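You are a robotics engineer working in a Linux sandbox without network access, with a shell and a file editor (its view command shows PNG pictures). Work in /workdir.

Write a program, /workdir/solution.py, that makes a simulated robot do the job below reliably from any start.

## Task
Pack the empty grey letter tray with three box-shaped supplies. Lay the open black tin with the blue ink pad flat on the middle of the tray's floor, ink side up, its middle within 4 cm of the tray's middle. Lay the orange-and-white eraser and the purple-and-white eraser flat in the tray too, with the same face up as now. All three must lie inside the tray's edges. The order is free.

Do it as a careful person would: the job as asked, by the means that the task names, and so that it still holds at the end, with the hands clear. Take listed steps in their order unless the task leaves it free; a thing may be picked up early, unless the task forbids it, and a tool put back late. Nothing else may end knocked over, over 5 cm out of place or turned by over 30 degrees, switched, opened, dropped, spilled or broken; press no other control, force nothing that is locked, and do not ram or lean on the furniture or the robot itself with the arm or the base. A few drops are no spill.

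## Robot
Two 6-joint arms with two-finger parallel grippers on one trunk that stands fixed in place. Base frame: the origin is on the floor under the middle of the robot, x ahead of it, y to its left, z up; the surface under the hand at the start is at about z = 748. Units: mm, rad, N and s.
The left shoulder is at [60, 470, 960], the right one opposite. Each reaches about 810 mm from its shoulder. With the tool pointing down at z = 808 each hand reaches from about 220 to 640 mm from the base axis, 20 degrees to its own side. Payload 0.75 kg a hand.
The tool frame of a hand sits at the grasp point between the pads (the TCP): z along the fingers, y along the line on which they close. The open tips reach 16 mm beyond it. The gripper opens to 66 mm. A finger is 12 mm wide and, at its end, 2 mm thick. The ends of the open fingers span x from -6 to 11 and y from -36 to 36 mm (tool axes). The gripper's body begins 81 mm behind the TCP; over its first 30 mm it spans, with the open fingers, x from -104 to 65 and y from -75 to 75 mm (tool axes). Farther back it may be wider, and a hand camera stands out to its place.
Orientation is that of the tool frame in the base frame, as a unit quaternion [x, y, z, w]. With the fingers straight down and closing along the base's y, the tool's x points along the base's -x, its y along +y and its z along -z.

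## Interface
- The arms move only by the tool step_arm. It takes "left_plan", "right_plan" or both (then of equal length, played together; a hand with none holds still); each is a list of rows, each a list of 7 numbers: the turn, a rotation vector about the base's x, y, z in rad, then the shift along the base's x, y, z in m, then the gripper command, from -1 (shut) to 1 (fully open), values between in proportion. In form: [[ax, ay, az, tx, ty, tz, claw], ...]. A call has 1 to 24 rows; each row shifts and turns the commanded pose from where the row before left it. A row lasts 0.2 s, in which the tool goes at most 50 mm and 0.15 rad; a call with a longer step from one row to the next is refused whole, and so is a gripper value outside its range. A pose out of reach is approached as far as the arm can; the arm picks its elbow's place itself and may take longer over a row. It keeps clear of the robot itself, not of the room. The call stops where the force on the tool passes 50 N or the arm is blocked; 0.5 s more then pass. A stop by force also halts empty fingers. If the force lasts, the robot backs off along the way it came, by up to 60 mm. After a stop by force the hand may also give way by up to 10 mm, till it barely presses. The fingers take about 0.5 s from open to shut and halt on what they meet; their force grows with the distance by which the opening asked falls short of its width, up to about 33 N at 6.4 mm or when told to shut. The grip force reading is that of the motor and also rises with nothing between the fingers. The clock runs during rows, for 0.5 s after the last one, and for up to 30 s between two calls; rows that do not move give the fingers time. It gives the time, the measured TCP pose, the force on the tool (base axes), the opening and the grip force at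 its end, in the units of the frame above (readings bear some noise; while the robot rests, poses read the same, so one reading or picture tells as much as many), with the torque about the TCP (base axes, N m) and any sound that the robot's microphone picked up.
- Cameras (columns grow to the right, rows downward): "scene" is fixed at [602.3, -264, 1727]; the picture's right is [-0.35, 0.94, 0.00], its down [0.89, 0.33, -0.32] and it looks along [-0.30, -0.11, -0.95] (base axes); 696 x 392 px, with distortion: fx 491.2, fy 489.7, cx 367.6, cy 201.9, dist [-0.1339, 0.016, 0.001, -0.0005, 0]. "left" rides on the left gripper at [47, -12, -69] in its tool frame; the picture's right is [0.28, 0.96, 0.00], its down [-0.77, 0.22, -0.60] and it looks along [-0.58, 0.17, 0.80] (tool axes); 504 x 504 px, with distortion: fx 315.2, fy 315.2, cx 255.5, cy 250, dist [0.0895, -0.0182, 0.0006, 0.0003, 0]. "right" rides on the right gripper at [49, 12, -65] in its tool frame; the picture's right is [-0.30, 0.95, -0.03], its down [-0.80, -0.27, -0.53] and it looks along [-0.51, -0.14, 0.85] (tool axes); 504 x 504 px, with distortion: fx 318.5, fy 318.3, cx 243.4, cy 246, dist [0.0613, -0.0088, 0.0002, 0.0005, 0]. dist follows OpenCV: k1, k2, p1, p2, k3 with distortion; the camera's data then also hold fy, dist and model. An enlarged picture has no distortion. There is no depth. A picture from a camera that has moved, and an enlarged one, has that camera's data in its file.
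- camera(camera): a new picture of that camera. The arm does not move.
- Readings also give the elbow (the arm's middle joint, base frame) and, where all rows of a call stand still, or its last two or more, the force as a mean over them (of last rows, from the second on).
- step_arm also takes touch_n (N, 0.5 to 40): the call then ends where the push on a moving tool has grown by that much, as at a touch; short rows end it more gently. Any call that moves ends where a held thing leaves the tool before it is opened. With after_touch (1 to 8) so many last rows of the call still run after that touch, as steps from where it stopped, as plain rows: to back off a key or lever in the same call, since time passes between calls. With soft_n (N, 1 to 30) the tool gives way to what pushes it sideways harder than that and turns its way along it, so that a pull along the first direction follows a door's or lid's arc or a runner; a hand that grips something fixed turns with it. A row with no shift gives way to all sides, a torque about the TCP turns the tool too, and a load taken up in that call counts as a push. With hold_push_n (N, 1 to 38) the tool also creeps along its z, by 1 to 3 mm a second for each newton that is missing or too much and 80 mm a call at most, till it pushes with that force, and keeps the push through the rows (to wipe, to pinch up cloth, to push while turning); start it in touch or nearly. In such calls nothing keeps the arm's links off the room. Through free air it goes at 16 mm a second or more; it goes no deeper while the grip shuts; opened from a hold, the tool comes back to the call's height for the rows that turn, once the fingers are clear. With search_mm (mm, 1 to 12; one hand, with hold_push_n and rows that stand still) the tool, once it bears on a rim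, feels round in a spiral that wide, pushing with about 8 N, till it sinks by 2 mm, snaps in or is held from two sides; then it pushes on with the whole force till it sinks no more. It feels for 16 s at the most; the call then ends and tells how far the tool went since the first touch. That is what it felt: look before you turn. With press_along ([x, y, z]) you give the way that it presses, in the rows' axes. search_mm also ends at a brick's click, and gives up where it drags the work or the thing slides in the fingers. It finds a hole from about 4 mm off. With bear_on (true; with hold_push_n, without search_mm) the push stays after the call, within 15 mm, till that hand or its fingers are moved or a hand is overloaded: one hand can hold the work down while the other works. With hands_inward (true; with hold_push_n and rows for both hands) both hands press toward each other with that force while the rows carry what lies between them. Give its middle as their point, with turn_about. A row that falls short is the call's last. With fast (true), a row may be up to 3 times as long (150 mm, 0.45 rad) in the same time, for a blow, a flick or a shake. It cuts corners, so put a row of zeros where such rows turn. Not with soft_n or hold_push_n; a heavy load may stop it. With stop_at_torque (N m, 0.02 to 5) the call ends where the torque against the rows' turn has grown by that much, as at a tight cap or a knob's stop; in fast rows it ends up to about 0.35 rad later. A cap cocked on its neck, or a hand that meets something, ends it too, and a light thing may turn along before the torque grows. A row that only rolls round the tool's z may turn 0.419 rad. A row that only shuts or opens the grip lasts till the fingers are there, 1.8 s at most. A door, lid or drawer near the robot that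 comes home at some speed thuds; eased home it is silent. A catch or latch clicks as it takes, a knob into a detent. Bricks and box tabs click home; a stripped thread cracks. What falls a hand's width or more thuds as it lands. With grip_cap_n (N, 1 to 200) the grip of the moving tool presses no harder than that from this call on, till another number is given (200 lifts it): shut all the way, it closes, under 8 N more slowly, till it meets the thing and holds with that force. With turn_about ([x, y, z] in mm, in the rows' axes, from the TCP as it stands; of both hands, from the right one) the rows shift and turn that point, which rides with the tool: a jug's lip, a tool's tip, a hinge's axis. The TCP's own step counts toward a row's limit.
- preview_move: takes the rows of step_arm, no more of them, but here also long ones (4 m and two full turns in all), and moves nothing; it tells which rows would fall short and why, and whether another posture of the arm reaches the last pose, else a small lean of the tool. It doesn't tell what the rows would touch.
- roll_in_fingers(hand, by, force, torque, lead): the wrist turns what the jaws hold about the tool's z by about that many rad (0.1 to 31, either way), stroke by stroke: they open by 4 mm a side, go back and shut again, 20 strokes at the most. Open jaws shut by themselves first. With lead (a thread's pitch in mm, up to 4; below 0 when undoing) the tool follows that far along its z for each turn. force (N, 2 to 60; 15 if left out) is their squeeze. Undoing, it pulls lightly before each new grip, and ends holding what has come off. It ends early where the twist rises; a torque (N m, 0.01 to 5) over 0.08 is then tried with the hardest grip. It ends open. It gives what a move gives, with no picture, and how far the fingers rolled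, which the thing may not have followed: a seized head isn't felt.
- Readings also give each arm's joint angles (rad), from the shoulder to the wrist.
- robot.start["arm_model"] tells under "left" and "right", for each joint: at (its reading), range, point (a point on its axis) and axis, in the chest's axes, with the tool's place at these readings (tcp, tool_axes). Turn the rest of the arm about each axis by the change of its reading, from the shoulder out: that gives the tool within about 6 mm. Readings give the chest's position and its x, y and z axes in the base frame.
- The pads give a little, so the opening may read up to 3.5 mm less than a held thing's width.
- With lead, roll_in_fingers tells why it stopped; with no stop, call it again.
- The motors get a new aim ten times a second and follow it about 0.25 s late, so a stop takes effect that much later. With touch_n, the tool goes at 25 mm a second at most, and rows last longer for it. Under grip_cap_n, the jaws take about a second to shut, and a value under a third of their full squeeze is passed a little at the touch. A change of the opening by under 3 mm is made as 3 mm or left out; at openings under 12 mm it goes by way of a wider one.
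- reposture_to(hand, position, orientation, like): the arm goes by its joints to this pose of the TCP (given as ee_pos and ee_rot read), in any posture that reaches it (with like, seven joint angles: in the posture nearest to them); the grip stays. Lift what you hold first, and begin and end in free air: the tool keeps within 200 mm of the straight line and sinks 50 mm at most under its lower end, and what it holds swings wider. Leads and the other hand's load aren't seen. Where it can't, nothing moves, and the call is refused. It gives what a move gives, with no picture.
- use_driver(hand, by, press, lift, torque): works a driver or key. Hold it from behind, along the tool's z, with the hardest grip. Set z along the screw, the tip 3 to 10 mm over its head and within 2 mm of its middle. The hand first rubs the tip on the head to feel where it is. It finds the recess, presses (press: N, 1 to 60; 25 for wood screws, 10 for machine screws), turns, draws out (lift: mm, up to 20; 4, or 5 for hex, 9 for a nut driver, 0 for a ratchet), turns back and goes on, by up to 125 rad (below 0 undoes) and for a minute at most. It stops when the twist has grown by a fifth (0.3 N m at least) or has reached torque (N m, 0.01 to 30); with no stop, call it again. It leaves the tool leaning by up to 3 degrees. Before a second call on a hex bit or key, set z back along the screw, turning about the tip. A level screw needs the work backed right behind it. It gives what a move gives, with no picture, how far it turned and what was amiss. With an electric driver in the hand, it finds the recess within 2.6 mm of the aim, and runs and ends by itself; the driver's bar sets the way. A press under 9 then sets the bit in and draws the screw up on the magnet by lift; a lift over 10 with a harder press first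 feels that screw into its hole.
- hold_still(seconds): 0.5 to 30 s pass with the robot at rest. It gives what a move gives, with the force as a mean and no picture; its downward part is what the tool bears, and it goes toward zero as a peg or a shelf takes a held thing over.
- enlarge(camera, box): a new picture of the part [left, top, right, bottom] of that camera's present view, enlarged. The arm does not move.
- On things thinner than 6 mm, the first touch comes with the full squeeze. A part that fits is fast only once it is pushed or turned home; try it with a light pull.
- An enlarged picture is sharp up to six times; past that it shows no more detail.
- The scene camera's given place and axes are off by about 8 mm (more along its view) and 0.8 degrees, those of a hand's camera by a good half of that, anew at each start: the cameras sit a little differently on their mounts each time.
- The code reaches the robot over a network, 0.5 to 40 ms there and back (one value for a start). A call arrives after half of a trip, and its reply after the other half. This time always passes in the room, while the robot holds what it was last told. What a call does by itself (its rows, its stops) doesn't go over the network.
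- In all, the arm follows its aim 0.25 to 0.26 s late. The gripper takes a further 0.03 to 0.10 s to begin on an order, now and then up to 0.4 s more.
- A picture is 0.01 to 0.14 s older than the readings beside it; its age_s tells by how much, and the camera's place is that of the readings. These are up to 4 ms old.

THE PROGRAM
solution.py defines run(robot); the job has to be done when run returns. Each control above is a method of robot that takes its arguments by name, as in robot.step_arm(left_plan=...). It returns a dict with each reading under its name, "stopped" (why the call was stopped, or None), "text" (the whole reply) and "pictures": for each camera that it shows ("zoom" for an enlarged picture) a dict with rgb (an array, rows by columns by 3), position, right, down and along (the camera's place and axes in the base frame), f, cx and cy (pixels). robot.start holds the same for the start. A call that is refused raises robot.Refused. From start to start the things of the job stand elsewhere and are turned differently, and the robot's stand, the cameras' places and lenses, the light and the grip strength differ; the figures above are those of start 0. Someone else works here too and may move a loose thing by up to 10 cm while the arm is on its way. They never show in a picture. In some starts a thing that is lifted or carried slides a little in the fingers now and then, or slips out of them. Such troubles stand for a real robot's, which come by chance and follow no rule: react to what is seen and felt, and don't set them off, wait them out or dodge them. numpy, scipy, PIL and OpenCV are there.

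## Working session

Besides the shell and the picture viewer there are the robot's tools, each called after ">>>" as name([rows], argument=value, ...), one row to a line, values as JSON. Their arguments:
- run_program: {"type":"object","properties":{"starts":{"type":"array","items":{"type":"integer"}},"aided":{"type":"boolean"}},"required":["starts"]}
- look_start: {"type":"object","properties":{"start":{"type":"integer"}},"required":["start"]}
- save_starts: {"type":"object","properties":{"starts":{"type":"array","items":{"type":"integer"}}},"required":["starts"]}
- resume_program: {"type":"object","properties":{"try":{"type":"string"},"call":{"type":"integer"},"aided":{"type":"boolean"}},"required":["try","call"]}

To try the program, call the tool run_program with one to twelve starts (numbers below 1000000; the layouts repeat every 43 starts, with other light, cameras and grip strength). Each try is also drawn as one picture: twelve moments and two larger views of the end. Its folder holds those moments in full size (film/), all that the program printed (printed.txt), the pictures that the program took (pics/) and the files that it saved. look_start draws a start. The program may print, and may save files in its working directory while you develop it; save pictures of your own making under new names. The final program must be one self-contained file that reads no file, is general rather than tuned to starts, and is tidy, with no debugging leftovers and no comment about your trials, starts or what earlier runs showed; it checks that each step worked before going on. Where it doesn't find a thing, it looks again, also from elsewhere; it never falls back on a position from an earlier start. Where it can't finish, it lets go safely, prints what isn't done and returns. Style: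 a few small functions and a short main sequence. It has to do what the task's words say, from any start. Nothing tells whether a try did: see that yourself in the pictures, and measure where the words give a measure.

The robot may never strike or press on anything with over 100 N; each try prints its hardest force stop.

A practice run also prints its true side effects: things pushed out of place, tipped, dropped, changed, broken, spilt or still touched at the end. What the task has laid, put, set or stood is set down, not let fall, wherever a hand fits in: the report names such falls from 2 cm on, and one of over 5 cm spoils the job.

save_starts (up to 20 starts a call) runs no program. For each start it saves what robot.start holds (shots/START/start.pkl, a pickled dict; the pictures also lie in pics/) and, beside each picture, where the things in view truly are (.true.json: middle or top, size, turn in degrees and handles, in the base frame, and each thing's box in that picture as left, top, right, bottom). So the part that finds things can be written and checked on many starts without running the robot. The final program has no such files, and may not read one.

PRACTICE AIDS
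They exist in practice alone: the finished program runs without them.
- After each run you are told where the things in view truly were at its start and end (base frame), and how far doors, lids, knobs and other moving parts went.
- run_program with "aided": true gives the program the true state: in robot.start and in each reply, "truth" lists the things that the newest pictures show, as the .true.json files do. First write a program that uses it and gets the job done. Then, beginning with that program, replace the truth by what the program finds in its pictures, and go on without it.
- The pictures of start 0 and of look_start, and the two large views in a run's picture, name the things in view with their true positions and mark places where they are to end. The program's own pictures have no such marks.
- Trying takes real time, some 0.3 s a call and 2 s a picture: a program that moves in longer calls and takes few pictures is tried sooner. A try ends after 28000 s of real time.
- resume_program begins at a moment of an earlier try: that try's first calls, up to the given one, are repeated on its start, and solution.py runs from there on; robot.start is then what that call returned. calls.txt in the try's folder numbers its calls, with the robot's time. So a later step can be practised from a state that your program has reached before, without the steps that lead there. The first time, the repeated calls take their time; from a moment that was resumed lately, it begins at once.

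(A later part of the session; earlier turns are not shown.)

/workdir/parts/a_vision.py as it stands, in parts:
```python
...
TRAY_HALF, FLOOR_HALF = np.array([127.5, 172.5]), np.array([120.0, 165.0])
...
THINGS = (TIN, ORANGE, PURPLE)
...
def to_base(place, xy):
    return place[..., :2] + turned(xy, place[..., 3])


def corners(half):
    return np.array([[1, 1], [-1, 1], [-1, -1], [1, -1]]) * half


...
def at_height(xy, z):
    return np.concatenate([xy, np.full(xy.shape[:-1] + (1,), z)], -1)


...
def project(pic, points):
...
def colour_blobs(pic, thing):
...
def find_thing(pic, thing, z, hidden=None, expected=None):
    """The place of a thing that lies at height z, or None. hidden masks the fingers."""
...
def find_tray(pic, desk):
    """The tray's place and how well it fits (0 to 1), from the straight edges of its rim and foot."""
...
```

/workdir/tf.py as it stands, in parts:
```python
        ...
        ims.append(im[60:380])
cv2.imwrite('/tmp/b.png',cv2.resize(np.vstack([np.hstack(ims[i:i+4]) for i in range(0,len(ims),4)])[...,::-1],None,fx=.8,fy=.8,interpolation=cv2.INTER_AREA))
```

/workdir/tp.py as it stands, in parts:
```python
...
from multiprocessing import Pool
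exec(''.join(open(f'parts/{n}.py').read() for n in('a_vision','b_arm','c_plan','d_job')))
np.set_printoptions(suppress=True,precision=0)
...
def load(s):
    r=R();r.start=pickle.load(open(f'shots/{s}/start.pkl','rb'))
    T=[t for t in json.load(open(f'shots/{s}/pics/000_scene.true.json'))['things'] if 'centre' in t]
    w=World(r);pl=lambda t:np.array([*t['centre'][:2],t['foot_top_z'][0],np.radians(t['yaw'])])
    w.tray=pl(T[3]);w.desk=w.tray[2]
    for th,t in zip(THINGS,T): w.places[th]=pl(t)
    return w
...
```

>>> run_program(starts=[0,1,9,13], aided=true)

```text
start 0: the program ran to its end; ended at 175 s after 193 calls; force stops 0; side effects: none; picture: runs/014_start0/film.png
truly, at the start (base frame, mm): ink pad middle [248.0, -527.0, 756.0], turned 44.0 degrees; out tray top [438.0, -322.0, 752.0], turned -149.0 degrees; eraser middle [421.0, -577.0, 754.0], turned -4.0 degrees; eraser middle [513.0, -81.0, 754.0], turned -28.0 degrees; out tray middle [438.0, -322.0, 781.0], turned -149.0 degrees
truly, at the end (base frame, mm): ink pad middle [438.0, -325.0, 760.0], turned 137.0 degrees; out tray top [438.0, -322.0, 752.0], turned -149.0 degrees; eraser middle [527.0, -385.0, 758.0], turned -43.0 degrees; eraser middle [366.0, -255.0, 758.0], turned 29.0 degrees; window monitor minus button middle [545.0, -879.0, 865.0], slid to -0.0 (shut 0.0, open 2.0); window monitor plus button middle [531.0, -895.0, 865.0], slid to -0.0 (shut 0.0, open 2.0); window monitor input button middle [517.0, -910.0, 865.0], slid to -0.0 (shut 0.0, open 2.0); window monitor power button middle [502.0, -926.0, 865.0], slid to -0.0 (shut 0.0, open 2.0); out tray middle [438.0, -322.0, 781.0], turned -149.0 degrees; window monitor screen middle [703.0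, -773.0, 1009.0], turned to 9.0 degrees (shut 0.0, open 15.0)
truly, parts that move: window monitor minus button slides from 0 (shut) to 2 (open) mm: -0 at the start, -0 to -0 on the way, -0 at the end; window monitor plus button slides from 0 (shut) to 2 (open) mm: -0 at the start, -0 to -0 on the way, -0 at the end; window monitor input button slides from 0 (shut) to 2 (open) mm: -0 at the start, -0 to -0 on the way, -0 at the end; window monitor screen turns from 0 (shut) to 15 (open) degrees: 9 at the start, 9 to 9 on the way, 9 at the end; window monitor power button slides from 0 (shut) to 2 (open) mm: -0 at the start, -0 to -0 on the way, -0 at the end
held? w 20.7 tip [ 535.1 -386.6  753.1] [532.0, -385.0, 759.0] y-44.0 t2
  [124] see tray [ 450.  -322.5  747.9    0.5] 0.83 err [12.  -0.5]
  [125] see scene ink pad [ 448.8 -324.5  751.9    2.4] err [10.8  0.5] -0deg dz -0 tilt 0
  [126] see scene orange eraser [ 538.4 -385.8  751.9   -0.8] err [11.4 -0.8] -1deg dz -0 tilt 0
  [127] see scene purple eraser [525.3 -77.3 747.9  -0.5] err [12.3  3.7] 0deg dz -0 tilt 0
packing the purple eraser
  PLAN purple eraser right at [-4.   0.   4.1] ypr [180.  -24.   -6.3] open 38.0 target [-60. 105.] 135 (0.2s)
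  [131] see hand purple eraser [512.5 -70.9 747.9  -0.5] err [-0.5 10.1] -0deg dz -0 tilt 0
  [134] see hand purple eraser [ 557.9 -111.3  747.9   -0.5] err [-2.1  6.7] -1deg dz -0 tilt 0
looking again: it is not where it was expected
  [140] see tray [ 437.5 -315.   747.9    0.5] 0.80 err [-0.5  7. ]
  [141] see scene ink pad [ 435.9 -318.   751.9    2.4] err [-2.1  7. ] -1deg dz -0 tilt 0
  [142] see scene orange eraser [ 525.6 -379.4  751.9   -0.8] err [-1.4  5.6] -1deg dz -0 tilt 0
  [143] see scene purple eraser [ 573.3 -119.6  747.9   -0.5] err [0.3 8.4] 0deg dz -0 tilt 0
packing the purple eraser
  PLAN purple eraser right at [-4.   0.   4.8] ypr [ 0.   8.  12.6] open 38.0 target [-15. 105.] 0 (0.2s)
  [146] see hand purple eraser [ 584.9 -128.4  747.9   -0.6] err [11.9 -0.4] -3deg dz -0 tilt 0
  [149] see hand purple eraser [ 580.2 -128.5  747.9   -0.5] err [ 7.2 -0.5] -1deg dz -0 tilt 0
  [158] touch 2.3 at [ 577.7 -126.3  755. ] off [0.9 0.2] lag 5.8 F [-7.  -5.1 12.2]
  [159] see hand purple eraser [ 581.6 -130.   750.2   -0.5] err [ 8.6 -2. ] -1deg dz 2 tilt 0
  [162] held? w 22.2 tip [ 577.9 -126.4  754. ] [573.0, -128.0, 754.0] y-29.0 t0
  [165] held? w 21.8 tip [ 572.5 -130.8  850.5] [568.0, -132.0, 851.0] y-29.0 t1
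  [167] held? w 21.8 tip [ 373.  -246.9  846.4] [369.0, -253.0, 847.0] y30.0 t9
  [168] see tray [ 442.5 -322.5  747.9    0.5] 0.75 err [ 4.5 -0.5]
  [177] touch 2.4 at [ 376.9 -244.4  756.6] off [1.2 0.2] lag 7.4 F [ 1.  -0.6 13.9]
  [178] held? w 20.7 tip [ 376.9 -244.4  756.6] [373.0, -251.0, 759.0] y31.0 t2
  [190] see tray [ 445.  -327.5  747.9    0.5] 0.81 err [ 7.  -5.5]
  [191] see scene ink pad [ 444.3 -328.5  751.9    2.4] err [ 6.3 -3.5] -0deg dz -0 tilt 0
  [192] see scene orange eraser [ 533.9 -389.8  751.9   -0.8] err [ 6.9 -4.8] -1deg dz -0 tilt 0
  [193] see scene purple eraser [ 369.7 -256.4  751.9    0.5] err [ 3.7 -1.4] 1deg dz -0 tilt 0
all three lie in the tray

start 1: the program ran to its end; ended at 266 s after 235 calls; force stops 0; side effects: none; picture: runs/014_start1/film.png
truly, at the start (base frame, mm): ink pad middle [412.0, -400.0, 758.0], turned -143.0 degrees; out tray top [366.0, -71.0, 754.0], turned 1.0 degrees; eraser middle [591.0, -344.0, 756.0], turned 174.0 degrees; eraser middle [490.0, 166.0, 756.0], turned -34.0 degrees; out tray middle [366.0, -71.0, 783.0], turned 1.0 degrees
truly, at the end (base frame, mm): ink pad middle [412.0, -400.0, 758.0], turned -143.0 degrees; out tray top [366.0, -71.0, 754.0], turned 1.0 degrees; eraser middle [407.0, -162.0, 760.0], turned 178.0 degrees; eraser middle [363.0, -14.0, 760.0], turned -30.0 degrees; keyboard middle [616.0, -730.0, 763.0], turned -109.0 degrees
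truly, parts that move: window monitor plus button slides from 0 (shut) to 2 (open) mm: -0 at the start, -0 to -0 on the way, -0 at the end; window monitor input button slides from 0 (shut) to 2 (open) mm: -0 at the start, -0 to -0 on the way, -0 at the end; window monitor minus button slides from 0 (shut) to 2 (open) mm: -0 at the start, -0 to -0 on the way, -0 at the end; window monitor power button slides from 0 (shut) to 2 (open) mm: -0 at the start, -0 to -0 on the way, -0 at the end
.0, -355.0, 757.0] y177.0 t2
  [138] held? w 21.1 tip [ 599.7 -352.2  854.4] [583.0, -352.0, 859.0] y177.0 t3
  [140] held? w 21.1 tip [ 448.4 -163.8  844.6] [431.0, -161.0, 849.0] y177.0 t3
  [141] see tray [380.  -70.  752.4   0. ] 0.61 err [14.  1.]
  [143] held? w 21.1 tip [ 427.1 -163.8  847.4] [409.0, -161.0, 852.0] y177.0 t3
  [144] see tray [395.  -72.5 752.4   0. ] 0.59 err [29.  -1.5]
  [146] held? w 21.1 tip [ 424.4 -165.7  847.2] [406.0, -163.0, 852.0] y177.0 t3
  [147] see tray [395.  -72.5 752.4   0. ] 0.59 err [29.  -1.5]
  [157] touch -0.9 at [ 431.5 -160.5  756.9] off [2.1 1.2] lag 6.6 F [-10.1 -10.5  11. ]
  [158] held? w 21.1 tip [ 431.5 -160.5  756.9] [413.0, -158.0, 761.0] y177.0 t2
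  [172] see tray [405.  -70.  752.4   0. ] 0.64 err [39.  1.]
  [173] see scene ink pad [ 427.8 -403.1  752.4   -2.5] err [15.8 -3.1] 0deg dz 2 tilt 0
  [174] see scene orange eraser [ 418.9 -163.1  756.4    3.1] err [11.9 -1.1] 0deg dz 2 tilt 0
  [175] see scene purple eraser [502.2 171.8 752.4  -0.6] err [12.2  5.8] 1deg dz 2 tilt 0
packing the purple eraser
  PLAN purple eraser left at [-4.   0.   1.4] ypr [ 0. 16.  0.] open 52.0 target [15. 75.] 330 (0.3s)
  [178] see hand purple eraser [503.5 157.  752.4  -0.6] err [13.5 -9. ] 1deg dz 2 tilt 0
  [181] see hand purple eraser [499.9 159.2 752.4  -0.6] err [ 9.9 -6.8] -0deg dz 2 tilt 0
  [193] touch 0.2 at [496.8 161.5 753.9] off [0.2 0.1] lag 11.2 F [-16.3  10.1  16.6]
  [194] see hand purple eraser [508.1 155.2 752.5  -0.7] err [ 18.1 -10.8] -5deg dz 3 tilt 0
  [197] held? w 21.1 tip [501.4 163.  754.1] [494.0, 169.0, 757.0] y-36.0 t0
  [200] held? w 21.1 tip [496.2 164.6 854.7] [489.0, 170.0, 858.0] y-36.0 t3
  [202] held? w 21.1 tip [410.7  -0.1 863.6] [404.0, 6.0, 866.0] y-31.0 t0
  [203] see tray [385.  -90.  752.4   0. ] 0.56 err [ 19. -19.]
  [205] held? w 21.1 tip [372.  -20.8 857.3] [365.0, -15.0, 859.0] y-31.0 t1
  [206] see tray [382.5 -87.5 752.4   0. ] 0.63 err [ 16.5 -16.5]
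  [216] touch 0.7 at [373.6 -26.2 758.4] off [ 1.4 -2.3] lag 8.2 F [-6.7 11.8  8.2]
  [217] held? w 21.1 tip [373.6 -26.2 758.4] [367.0, -20.0, 761.0] y-31.0 t0
  [232] see tray [410.  -87.5 752.4   0. ] 0.65 err [ 44.  -16.5]
  [233] see scene ink pad [ 433.7 -419.7  752.4   -2.5] err [ 21.7 -19.7] 0deg dz 2 tilt 0
  [234] see scene orange eraser [ 424.8 -179.7  756.4    3.1] err [ 17.8 -17.7] 0deg dz 2 tilt 0
  [235] see scene purple eraser [380.9 -29.3 756.4  -0.5] err [ 17.9 -15.3] 1deg dz 2 tilt 0
not done: ink pad

start 9: the program ran to its end; ended at 295 s after 206 calls; force stops 0; side effects: none; picture: runs/014_start9/film.png
truly, at the start (base frame, mm): ink pad middle [438.0, -248.0, 754.0], turned -54.0 degrees; out tray top [521.0, 50.0, 750.0], turned -102.0 degrees; eraser middle [389.0, 270.0, 752.0], turned 95.0 degrees; eraser middle [612.0, -151.0, 752.0], turned 66.0 degrees; out tray middle [521.0, 50.0, 779.0], turned -102.0 degrees
truly, at the end (base frame, mm): ink pad middle [438.0, -248.0, 754.0], turned -54.0 degrees; out tray top [521.0, 50.0, 751.0], turned -102.0 degrees; eraser middle [435.0, 114.0, 756.0], turned 83.0 degrees; eraser middle [612.0, -151.0, 752.0], turned 66.0 degrees; computer mouse middle [586.0, -796.0, 765.0], turned -129.0 degrees
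 see scene ink pad [ 480.5 -193.4  747.6   -0.9] err [42.5 54.6] -0deg dz 2 tilt 0
  [169] see scene orange eraser [477.2 171.  751.6   1.4] err [42.2 57. ] 0deg dz 2 tilt 0
  [170] see scene purple eraser [655.1 -96.1 747.6   1.2] err [43.1 54.9] 0deg dz 2 tilt 0
packing the purple eraser
  PLAN purple eraser right at [-4.   0.   6.1] ypr [-12.6  40.   -6.3] open 52.0 target [-30.  60.] 330 (3.1s)
  [173] see hand purple eraser None 
looking again: it is not under the hand
  [176] see tray [557.5 105.  747.6   1.4] 0.87 err [36.5 55. ]
  [177] see scene ink pad [ 480.5 -193.4  747.6   -0.9] err [42.5 54.6] -0deg dz 2 tilt 0
  [178] see scene orange eraser [477.3 171.1 751.6   1.4] err [42.3 57.1] -0deg dz 2 tilt 0
  [179] see scene purple eraser [655.1 -96.1 747.6   1.2] err [43.1 54.9] 1deg dz 2 tilt 0
packing the purple eraser
  PLAN purple eraser right at [-4.   0.   6.1] ypr [-12.6  40.   -6.3] open 52.0 target [-30.  60.] 330 (2.9s)
  [182] see hand purple eraser None 
looking again: it is not under the hand
  [185] see tray [557.5 105.  747.6   1.4] 0.86 err [36.5 55. ]
  [186] see scene ink pad [ 480.4 -193.3  747.6   -0.9] err [42.4 54.7] -0deg dz 2 tilt 0
  [187] see scene orange eraser [477.3 171.1 751.6   1.4] err [42.3 57.1] -0deg dz 2 tilt 0
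  [188] see scene purple eraser [655.1 -96.2 747.6   1.2] err [43.1 54.8] 0deg dz 2 tilt 0
packing the purple eraser
  PLAN purple eraser right at [-4.   0.   6.1] ypr [-12.6  40.   -6.3] open 52.0 target [-30.  60.] 330 (3.0s)
  [191] see hand purple eraser None 
looking again: it is not under the hand
  [194] see tray [557.5 105.  747.6   1.4] 0.87 err [36.5 55. ]
  [195] see scene ink pad [ 480.5 -193.4  747.6   -0.9] err [42.5 54.6] -0deg dz 2 tilt 0
  [196] see scene orange eraser [477.2 171.  751.6   1.5] err [42.2 57. ] 0deg dz 2 tilt 0
  [197] see scene purple eraser [655.1 -96.1 747.6   1.2] err [43.1 54.9] 0deg dz 2 tilt 0
packing the purple eraser
  PLAN purple eraser right at [-4.   0.   6.1] ypr [-12.6  40.   -6.3] open 52.0 target [-30.  60.] 330 (3.1s)
  [200] see hand purple eraser None 
looking again: it is not under the hand
  [203] see tray [557.5 105.  747.6   1.4] 0.86 err [36.5 55. ]
  [204] see scene ink pad [ 480.4 -193.3  747.6   -0.9] err [42.4 54.7] -0deg dz 2 tilt 0
  [205] see scene orange eraser [477.2 171.  751.6   1.5] err [42.2 57. ] 0deg dz 2 tilt 0
  [206] see scene purple eraser [655.1 -96.2 747.6   1.2] err [43.1 54.8] 0deg dz 2 tilt 0
not done: ink pad, purple eraser

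start 13: the program ran to its end; ended at 369 s after 288 calls; force stops 0; side effects: eraser was dropped, not set down; eraser was let fall 6 cm into its place; picture: runs/014_start13/film.png
truly, at the start (base frame, mm): ink pad middle [580.0, -470.0, 768.0], turned 61.0 degrees; out tray top [435.0, -81.0, 764.0], turned 94.0 degrees; eraser middle [548.0, -284.0, 765.0], turned -165.0 degrees; eraser middle [531.0, 127.0, 765.0], turned 126.0 degrees; out tray middle [435.0, -81.0, 792.0], turned 94.0 degrees
truly, at the end (base frame, mm): ink pad middle [571.0, -471.0, 768.0], turned 61.0 degrees; out tray top [436.0, -81.0, 764.0], turned 94.0 degrees; eraser middle [443.0, -125.0, 769.0], turned -165.0 degrees; eraser middle [520.0, 118.0, 765.0], turned 104.0 degrees
raser [525.2 114.1 760.6   1.8] err [ 5.2 -3.9] -1deg dz 1 tilt 0
looking again: it is not where it was expected
  [243] see tray [457.5 -97.5 760.6   1.6] 0.80 err [ 21.5 -16.5]
  [244] see scene ink pad [ 592.1 -492.   760.6    1.1] err [ 21.1 -21. ] 0deg dz 1 tilt 0
  [245] see scene orange eraser [ 462.6 -146.5  764.6   -2.9] err [ 19.6 -21.5] -0deg dz 1 tilt 0
  [246] see scene purple eraser [540.   97.1 760.6   1.8] err [ 20.  -20.9] 2deg dz 1 tilt 0
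packing the purple eraser
  PLAN purple eraser left at [-4.   0.   1.9] ypr [180.  22.   0.] open 52.0 target [15. 75.] 15 (0.9s)
  [249] see hand purple eraser [533.2  99.7 760.6   1.7] err [ 13.2 -18.3] -4deg dz 1 tilt 0
  [252] see hand purple eraser [523.3 106.4 760.6   1.8] err [  3.3 -11.6] -2deg dz 1 tilt 0
  [261] touch -1.1 at [522.  103.  761.4] off [-2.1  0.5] lag 2.4 F [-16.3  11.4  10.4]
  [262] see hand purple eraser [539.4  76.1 759.5   1.5] err [ 19.4 -41.9] -15deg dz -1 tilt 0
looking again: it is not where it was expected
  [267] see tray [440.  -90.  760.6   1.6] 0.81 err [ 4. -9.]
  [268] see scene ink pad [ 575.3 -482.8  760.6    1.1] err [  4.3 -11.8] 1deg dz 1 tilt 0
  [269] see scene orange eraser [ 445.9 -137.2  764.6   -2.9] err [  2.9 -12.2] -0deg dz 1 tilt 0
  [270] see scene purple eraser [523.3 106.4 760.6   1.8] err [  3.3 -11.6] 2deg dz 1 tilt 0
packing the purple eraser
  PLAN purple eraser left at [-4.   0.   2.8] ypr [180.  34.   0.] open 52.0 target [15. 75.] 0 (2.2s)
  [273] see hand purple eraser None 
looking again: it is not under the hand
  [276] see tray [ 452.5 -120.   760.6    1.6] 0.82 err [ 16.5 -39. ]
  [277] see scene ink pad [ 588.1 -513.5  760.6    1.1] err [ 17.1 -42.5] 0deg dz 1 tilt 0
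  [278] see scene orange eraser [ 458.7 -167.9  764.6   -2.9] err [ 15.7 -42.9] -0deg dz 1 tilt 0
  [279] see scene purple eraser [536.   75.6 760.6   1.8] err [ 16.  -42.4] 2deg dz 1 tilt 0
packing the purple eraser
  PLAN purple eraser left at [-4.   0.   2.8] ypr [180.  34.   0.] open 52.0 target [15. 75.] 0 (2.2s)
  [282] see hand purple eraser None 
looking again: it is not under the hand
  [285] see tray [ 452.5 -120.   760.6    1.6] 0.82 err [ 16.5 -39. ]
  [286] see scene ink pad [ 588.1 -513.5  760.6    1.1] err [ 17.1 -42.5] 1deg dz 1 tilt 0
  [287] see scene orange eraser [ 458.7 -168.   764.6   -2.9] err [ 15.7 -43. ] -0deg dz 1 tilt 0
  [288] see scene purple eraser [535.8  75.8 760.6   1.9] err [ 15.8 -42.2] 2deg dz 1 tilt 0
not done: ink pad, purple eraser
```

```bash
cd /workdir && cat > tl.py <<'EOF'
import pickle,sys,glob
exec(''.join(open(f'parts/{n}.py').read() for n in('a_vision','b_arm')))
np.set_printoptions(suppress=True,precision=0,linewidth=200)
ims=[]
for f in sys.argv[1:]:
    pic,name,z,hidden,exp,t=pickle.load(open(f,'rb'))[:6];th=[x for x in THINGS if x.name==name][0]
    p=find_thing(pic,th,z,hidden,exp)
    im=(255*(pic['rgb']/255)**.7).astype(np.uint8)
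    cv2.drawContours(im,cv2.findContours(hidden,cv2.RETR_EXTERNAL,cv2.CHAIN_APPROX_NONE)[0],-1,(255,255,0))
    for b in colour_blobs(pic,th): cv2.polylines(im,[b.astype(np.int32)],True,(255,255,255))
    tp=np.array([*t['centre'][:2],t['foot_top_z'][0],np.radians(t['yaw'])]) if t else None
    for pl,c in((tp,(0,255,0)),(p,(255,0,0))):
        if pl is not None:
            C=to_base(pl,corners(th.half));E=np.vstack([np.linspace(C[k],C[(k+1)%4],12) for k in range(4)])
            cv2.polylines(im,[project(pic,at_height(E,pl[2]+th.patch[5])).astype(np.int32)],True,c,2)
    e='None' if p is None else f'{p[:2]-tp[:2]}' if t else ''
    cv2.putText(im,f[9:].replace('look_','')[:-4]+' '+e,(3,495),0,.8,(0,255,255),2)
    ims.append(cv2.resize(im,(336,336),interpolation=cv2.INTER_AREA))
n=5 if len(ims)>4 else len(ims)
ims+=[ims[0]*0]*(-len(ims)%n)
cv2.imwrite('/tmp/b.png',np.vstack([np.hstack(ims[i:i+n]) for i in range(0,len(ims),n)])[...,::-1])
EOF
for s in 1 9 13; do grep -E 'see hand|PLAN|again|touch' runs/014_start$s/printed.txt | head -7 | cut -c1-130; done; python tl.py $(ls runs/014_start1/look*|head -4) $(ls runs/014_start9/look*|head -3) runs/014_start9/look_173.pkl $(ls runs/014_start13/look*|head -3) runs/014_start13/look_{249,252,262,273}.pkl
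```

```text
  PLAN ink pad right at [-54.  28.   3.] ypr [270.   0.   0.] open 40.0 target [0. 0.] 150 (0.1s)
  [12] see hand ink pad [ 417.6 -407.3  749.    -2.4] err [ 5.6 -7.3] 5deg dz -1 tilt 0
looking again: it is not where it was expected
  PLAN ink pad right at [-54.  28.   3.] ypr [270.   0.   0.] open 40.0 target [0. 0.] 150 (0.1s)
  [23] see hand ink pad [ 413.  -408.3  749.    -2.4] err [ 1.  -8.3] 5deg dz -1 tilt 0
  [26] see hand ink pad None 
looking again: it is not under the hand
  PLAN ink pad right at [54.  52.   3.7] ypr [90. -8.  0.] open 40.0 target [-10.   0.] 90 (0.3s)
  [11] see hand ink pad None 
looking again: it is not under the hand
  PLAN ink pad right at [54.  52.   3.7] ypr [90. -8.  0.] open 40.0 target [-10.   0.] 90 (0.3s)
  [20] see hand ink pad None 
looking again: it is not under the hand
  PLAN ink pad right at [54.  52.   3.7] ypr [90. -8.  0.] open 40.0 target [-10.   0.] 90 (0.3s)
  PLAN ink pad right at [54.  28.   4.4] ypr [270.  16.   0.] open 40.0 target [0. 0.] 30 (0.1s)
  [11] see hand ink pad [ 582.7 -471.9  749.     1.1] err [ 2.7 -1.9] 3deg dz -11 tilt 0
  [14] see hand ink pad [ 588.4 -474.6  749.     1.1] err [ 8.4 -4.6] 2deg dz -11 tilt 0
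  [19] touch 13.9 at [ 588.2 -412.5  767.3] off [0.7 1.3] lag 7.4 F [-5.5 -0.6  9. ]
  [20] see hand ink pad None 
looking again: it is not under the hand
  PLAN ink pad right at [-54.   28.    4.4] ypr [270.  16.   0.] open 40.0 target [0. 0.] 330 (0.1s)
```

View /tmp/b.png

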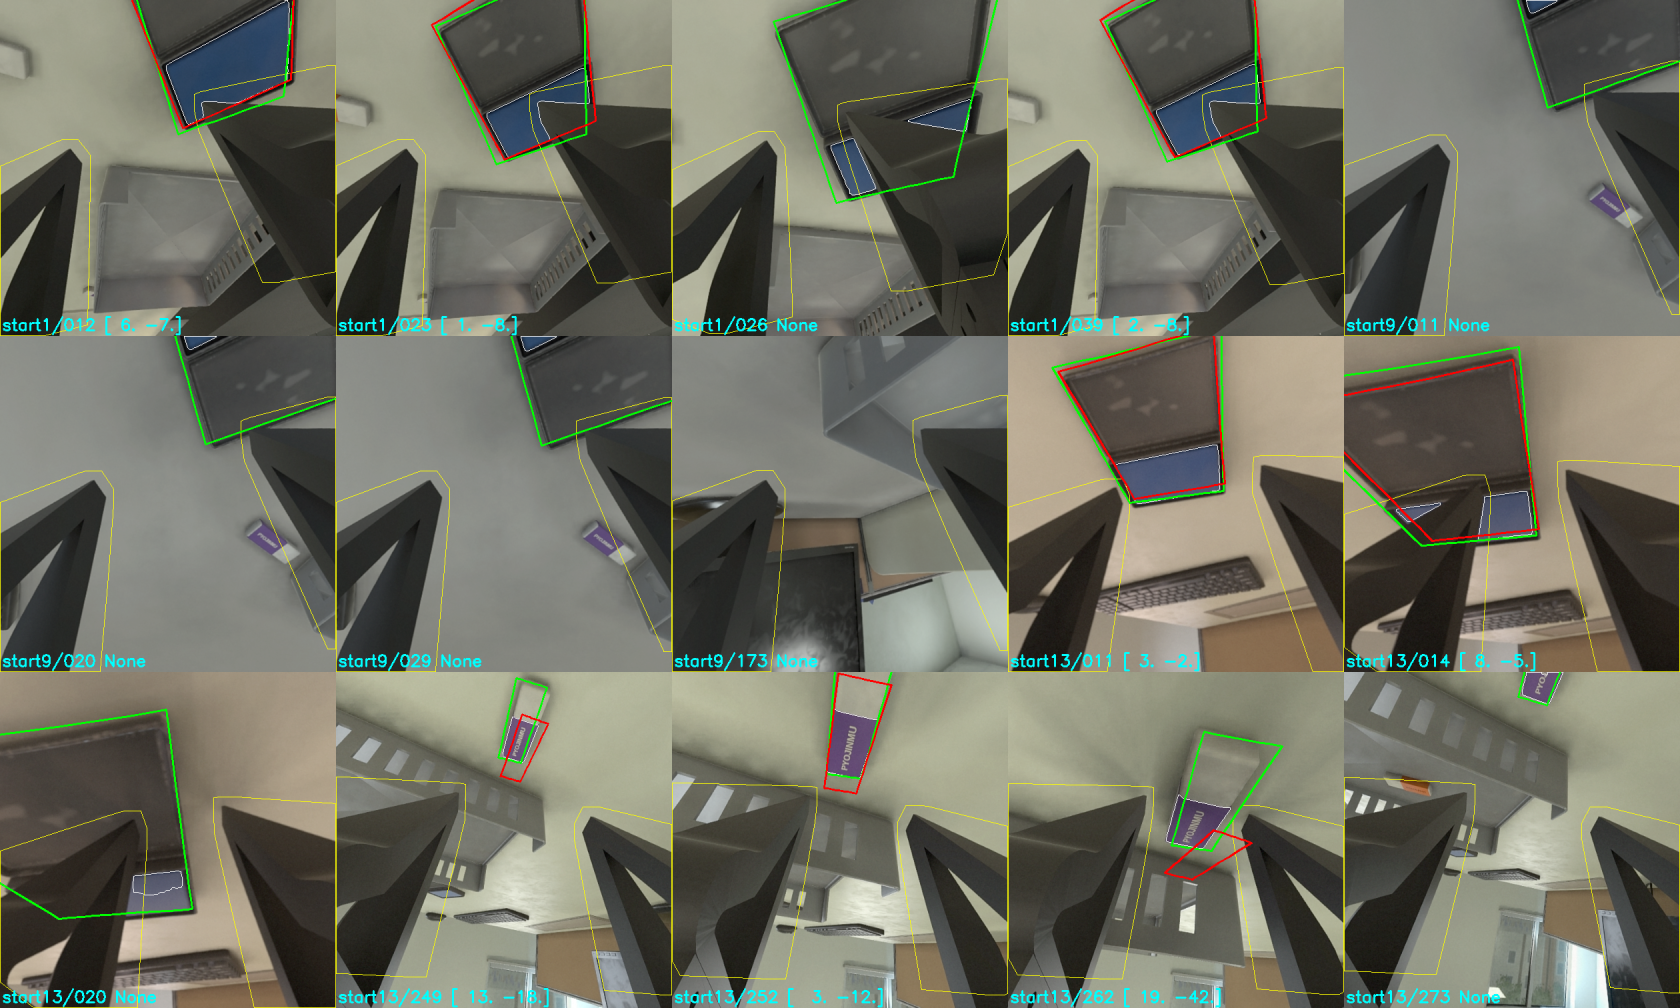

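```bash
cd /workdir && grep 'see tray' runs/014_start1/printed.txt | head -3; ls runs/014_start1/pics | grep scene.png | tr '\n' ' '; cat runs/014_start1/pics/000_scene.json; cat > tt.py <<'EOF'
import pickle,sys,glob,json,time
from PIL import Image
exec(''.join(open(f'parts/{n}.py').read() for n in('a_vision','b_arm')))
np.set_printoptions(suppress=True,precision=1,linewidth=200)
def loadpic(f):
    j=json.load(open(f[:-4]+'.json'));p={k:(np.array(v) if isinstance(v,list) else v) for k,v in j.items()};p['rgb']=np.array(Image.open(f).convert('RGB'));return p
if __name__=='__main__':
  ims=[]
  for f in sys.argv[1:]:
    pic=loadpic(f);t0=time.time();p,sc=find_tray(pic,750);print(f,p,sc,time.time()-t0)
    c=project(pic,p[:3]);K=3
    im=cv2.resize((255*(pic['rgb']/255)**.7).astype(np.uint8),None,fx=K,fy=K,interpolation=cv2.INTER_CUBIC)
    for half,h,col in((TRAY_HALF,65,(255,0,0)),(FLOOR_HALF,4,(0,255,0))):
        C=to_base(p,corners(half));E=np.vstack([np.linspace(C[k],C[(k+1)%4],12) for k in range(4)])
        for q in (project(pic,at_height(E,750+h))*K+1).astype(int): cv2.circle(im,tuple(map(int,q)),2,col,-1)
    ims.append(cv2.getRectSubPix(im,(800,700),tuple(map(float,c*K))))
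  cv2.imwrite('/tmp/b.png',np.hstack(ims)[...,::-1])
EOF
python tt.py $(ls runs/014_start1/pics/*scene.png | sed -n '2p;$p')
```

```text
  [5] see tray [395. -30. 749.   0.] 0.65 err [29. 41.]
  [16] see tray [395. -30. 749.   0.] 0.65 err [29. 41.]
  [32] see tray [390. -75. 749.   0.] 0.64 err [24. -4.]
000_scene.png 006_scene.png 020_scene.png 039_scene.png 058_scene.png 077_scene.png 096_scene.png 115_scene.png 133_scene.png 164_scene.png 167_scene.png 170_scene.png 197_scene.png 230_scene.png 233_scene.png 260_scene.png {"position": [686.0, -445.7, 2061.0], "right": [0.725, 0.6888, 0.0], "down": [0.6442, -0.678, -0.354], "along": [-0.2438, 0.2566, -0.9353], "f": 497.5, "cx": 357.2, "cy": 196.0, "fy": 497.9, "dist": [-0.1188, 0.0279, 0.0002, 0.0011, 0], "model": "radial", "age_s": 0.102}runs/014_start1/pics/006_scene.png [395. -30. 750.   0.] 0.64572746 0.4249272346496582
runs/014_start1/pics/260_scene.png [395. -30. 750.   0.] 0.65048504 0.406449556350708
```

View /tmp/b.png

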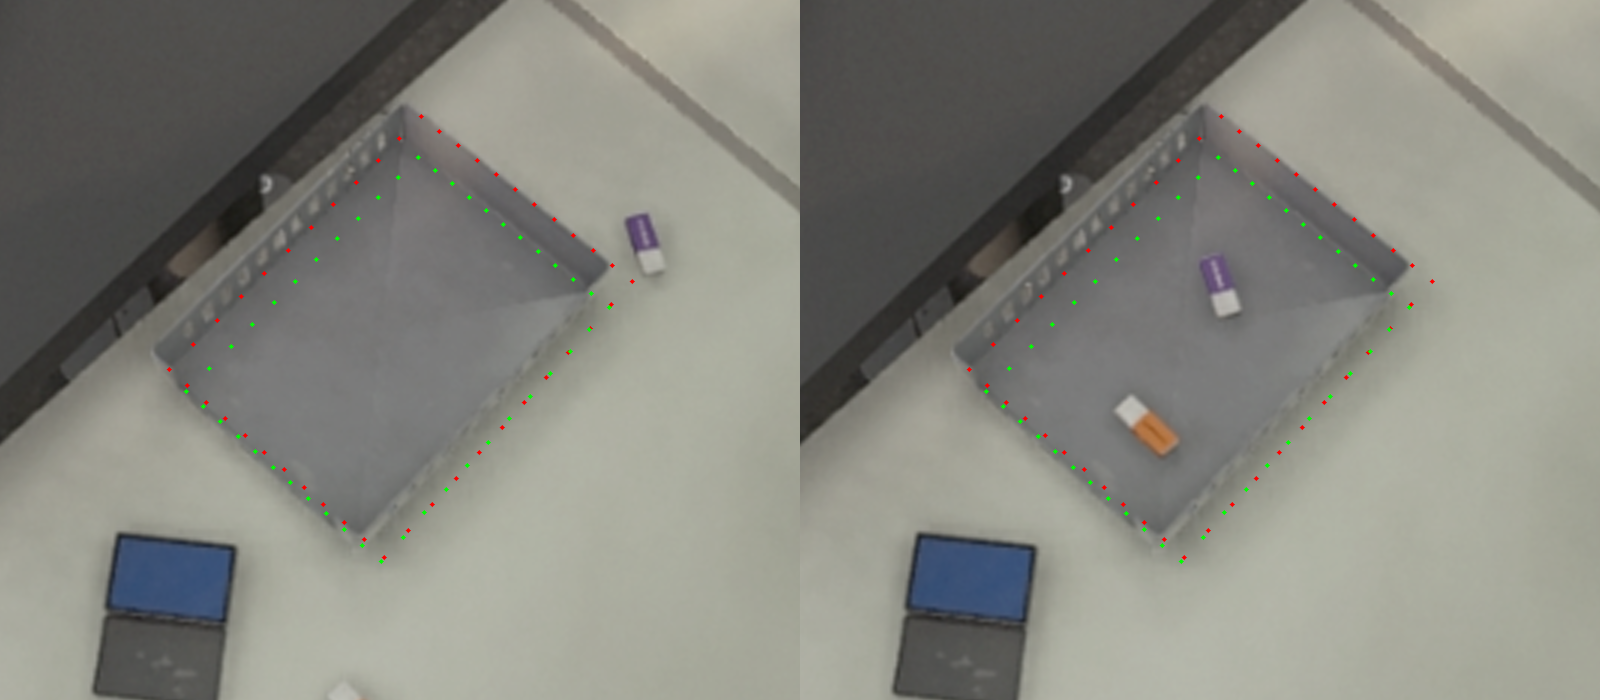

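```bash
cd /workdir && python -c "
from PIL import Image;import glob
for f in glob.glob('runs/008_start13/pics/*zoom.png')+glob.glob('runs/014_start1/pics/*zoom.png')[:1]: print(Image.open(f).size)"; python tl.py $(grep -E 'see hand .* eraser' runs/014_start0/printed.txt | sed -E 's/ *\[([0-9]+)\].*/\1/' | xargs printf 'runs/014_start0/look_%03d.pkl ') $(grep -E 'see hand .* eraser' runs/014_start1/printed.txt | sed -E 's/ *\[([0-9]+)\].*/\1/' | head -7 | xargs printf 'runs/014_start1/look_%03d.pkl ')
```

```text
(696, 390)
(696, 390)
(696, 390)
```

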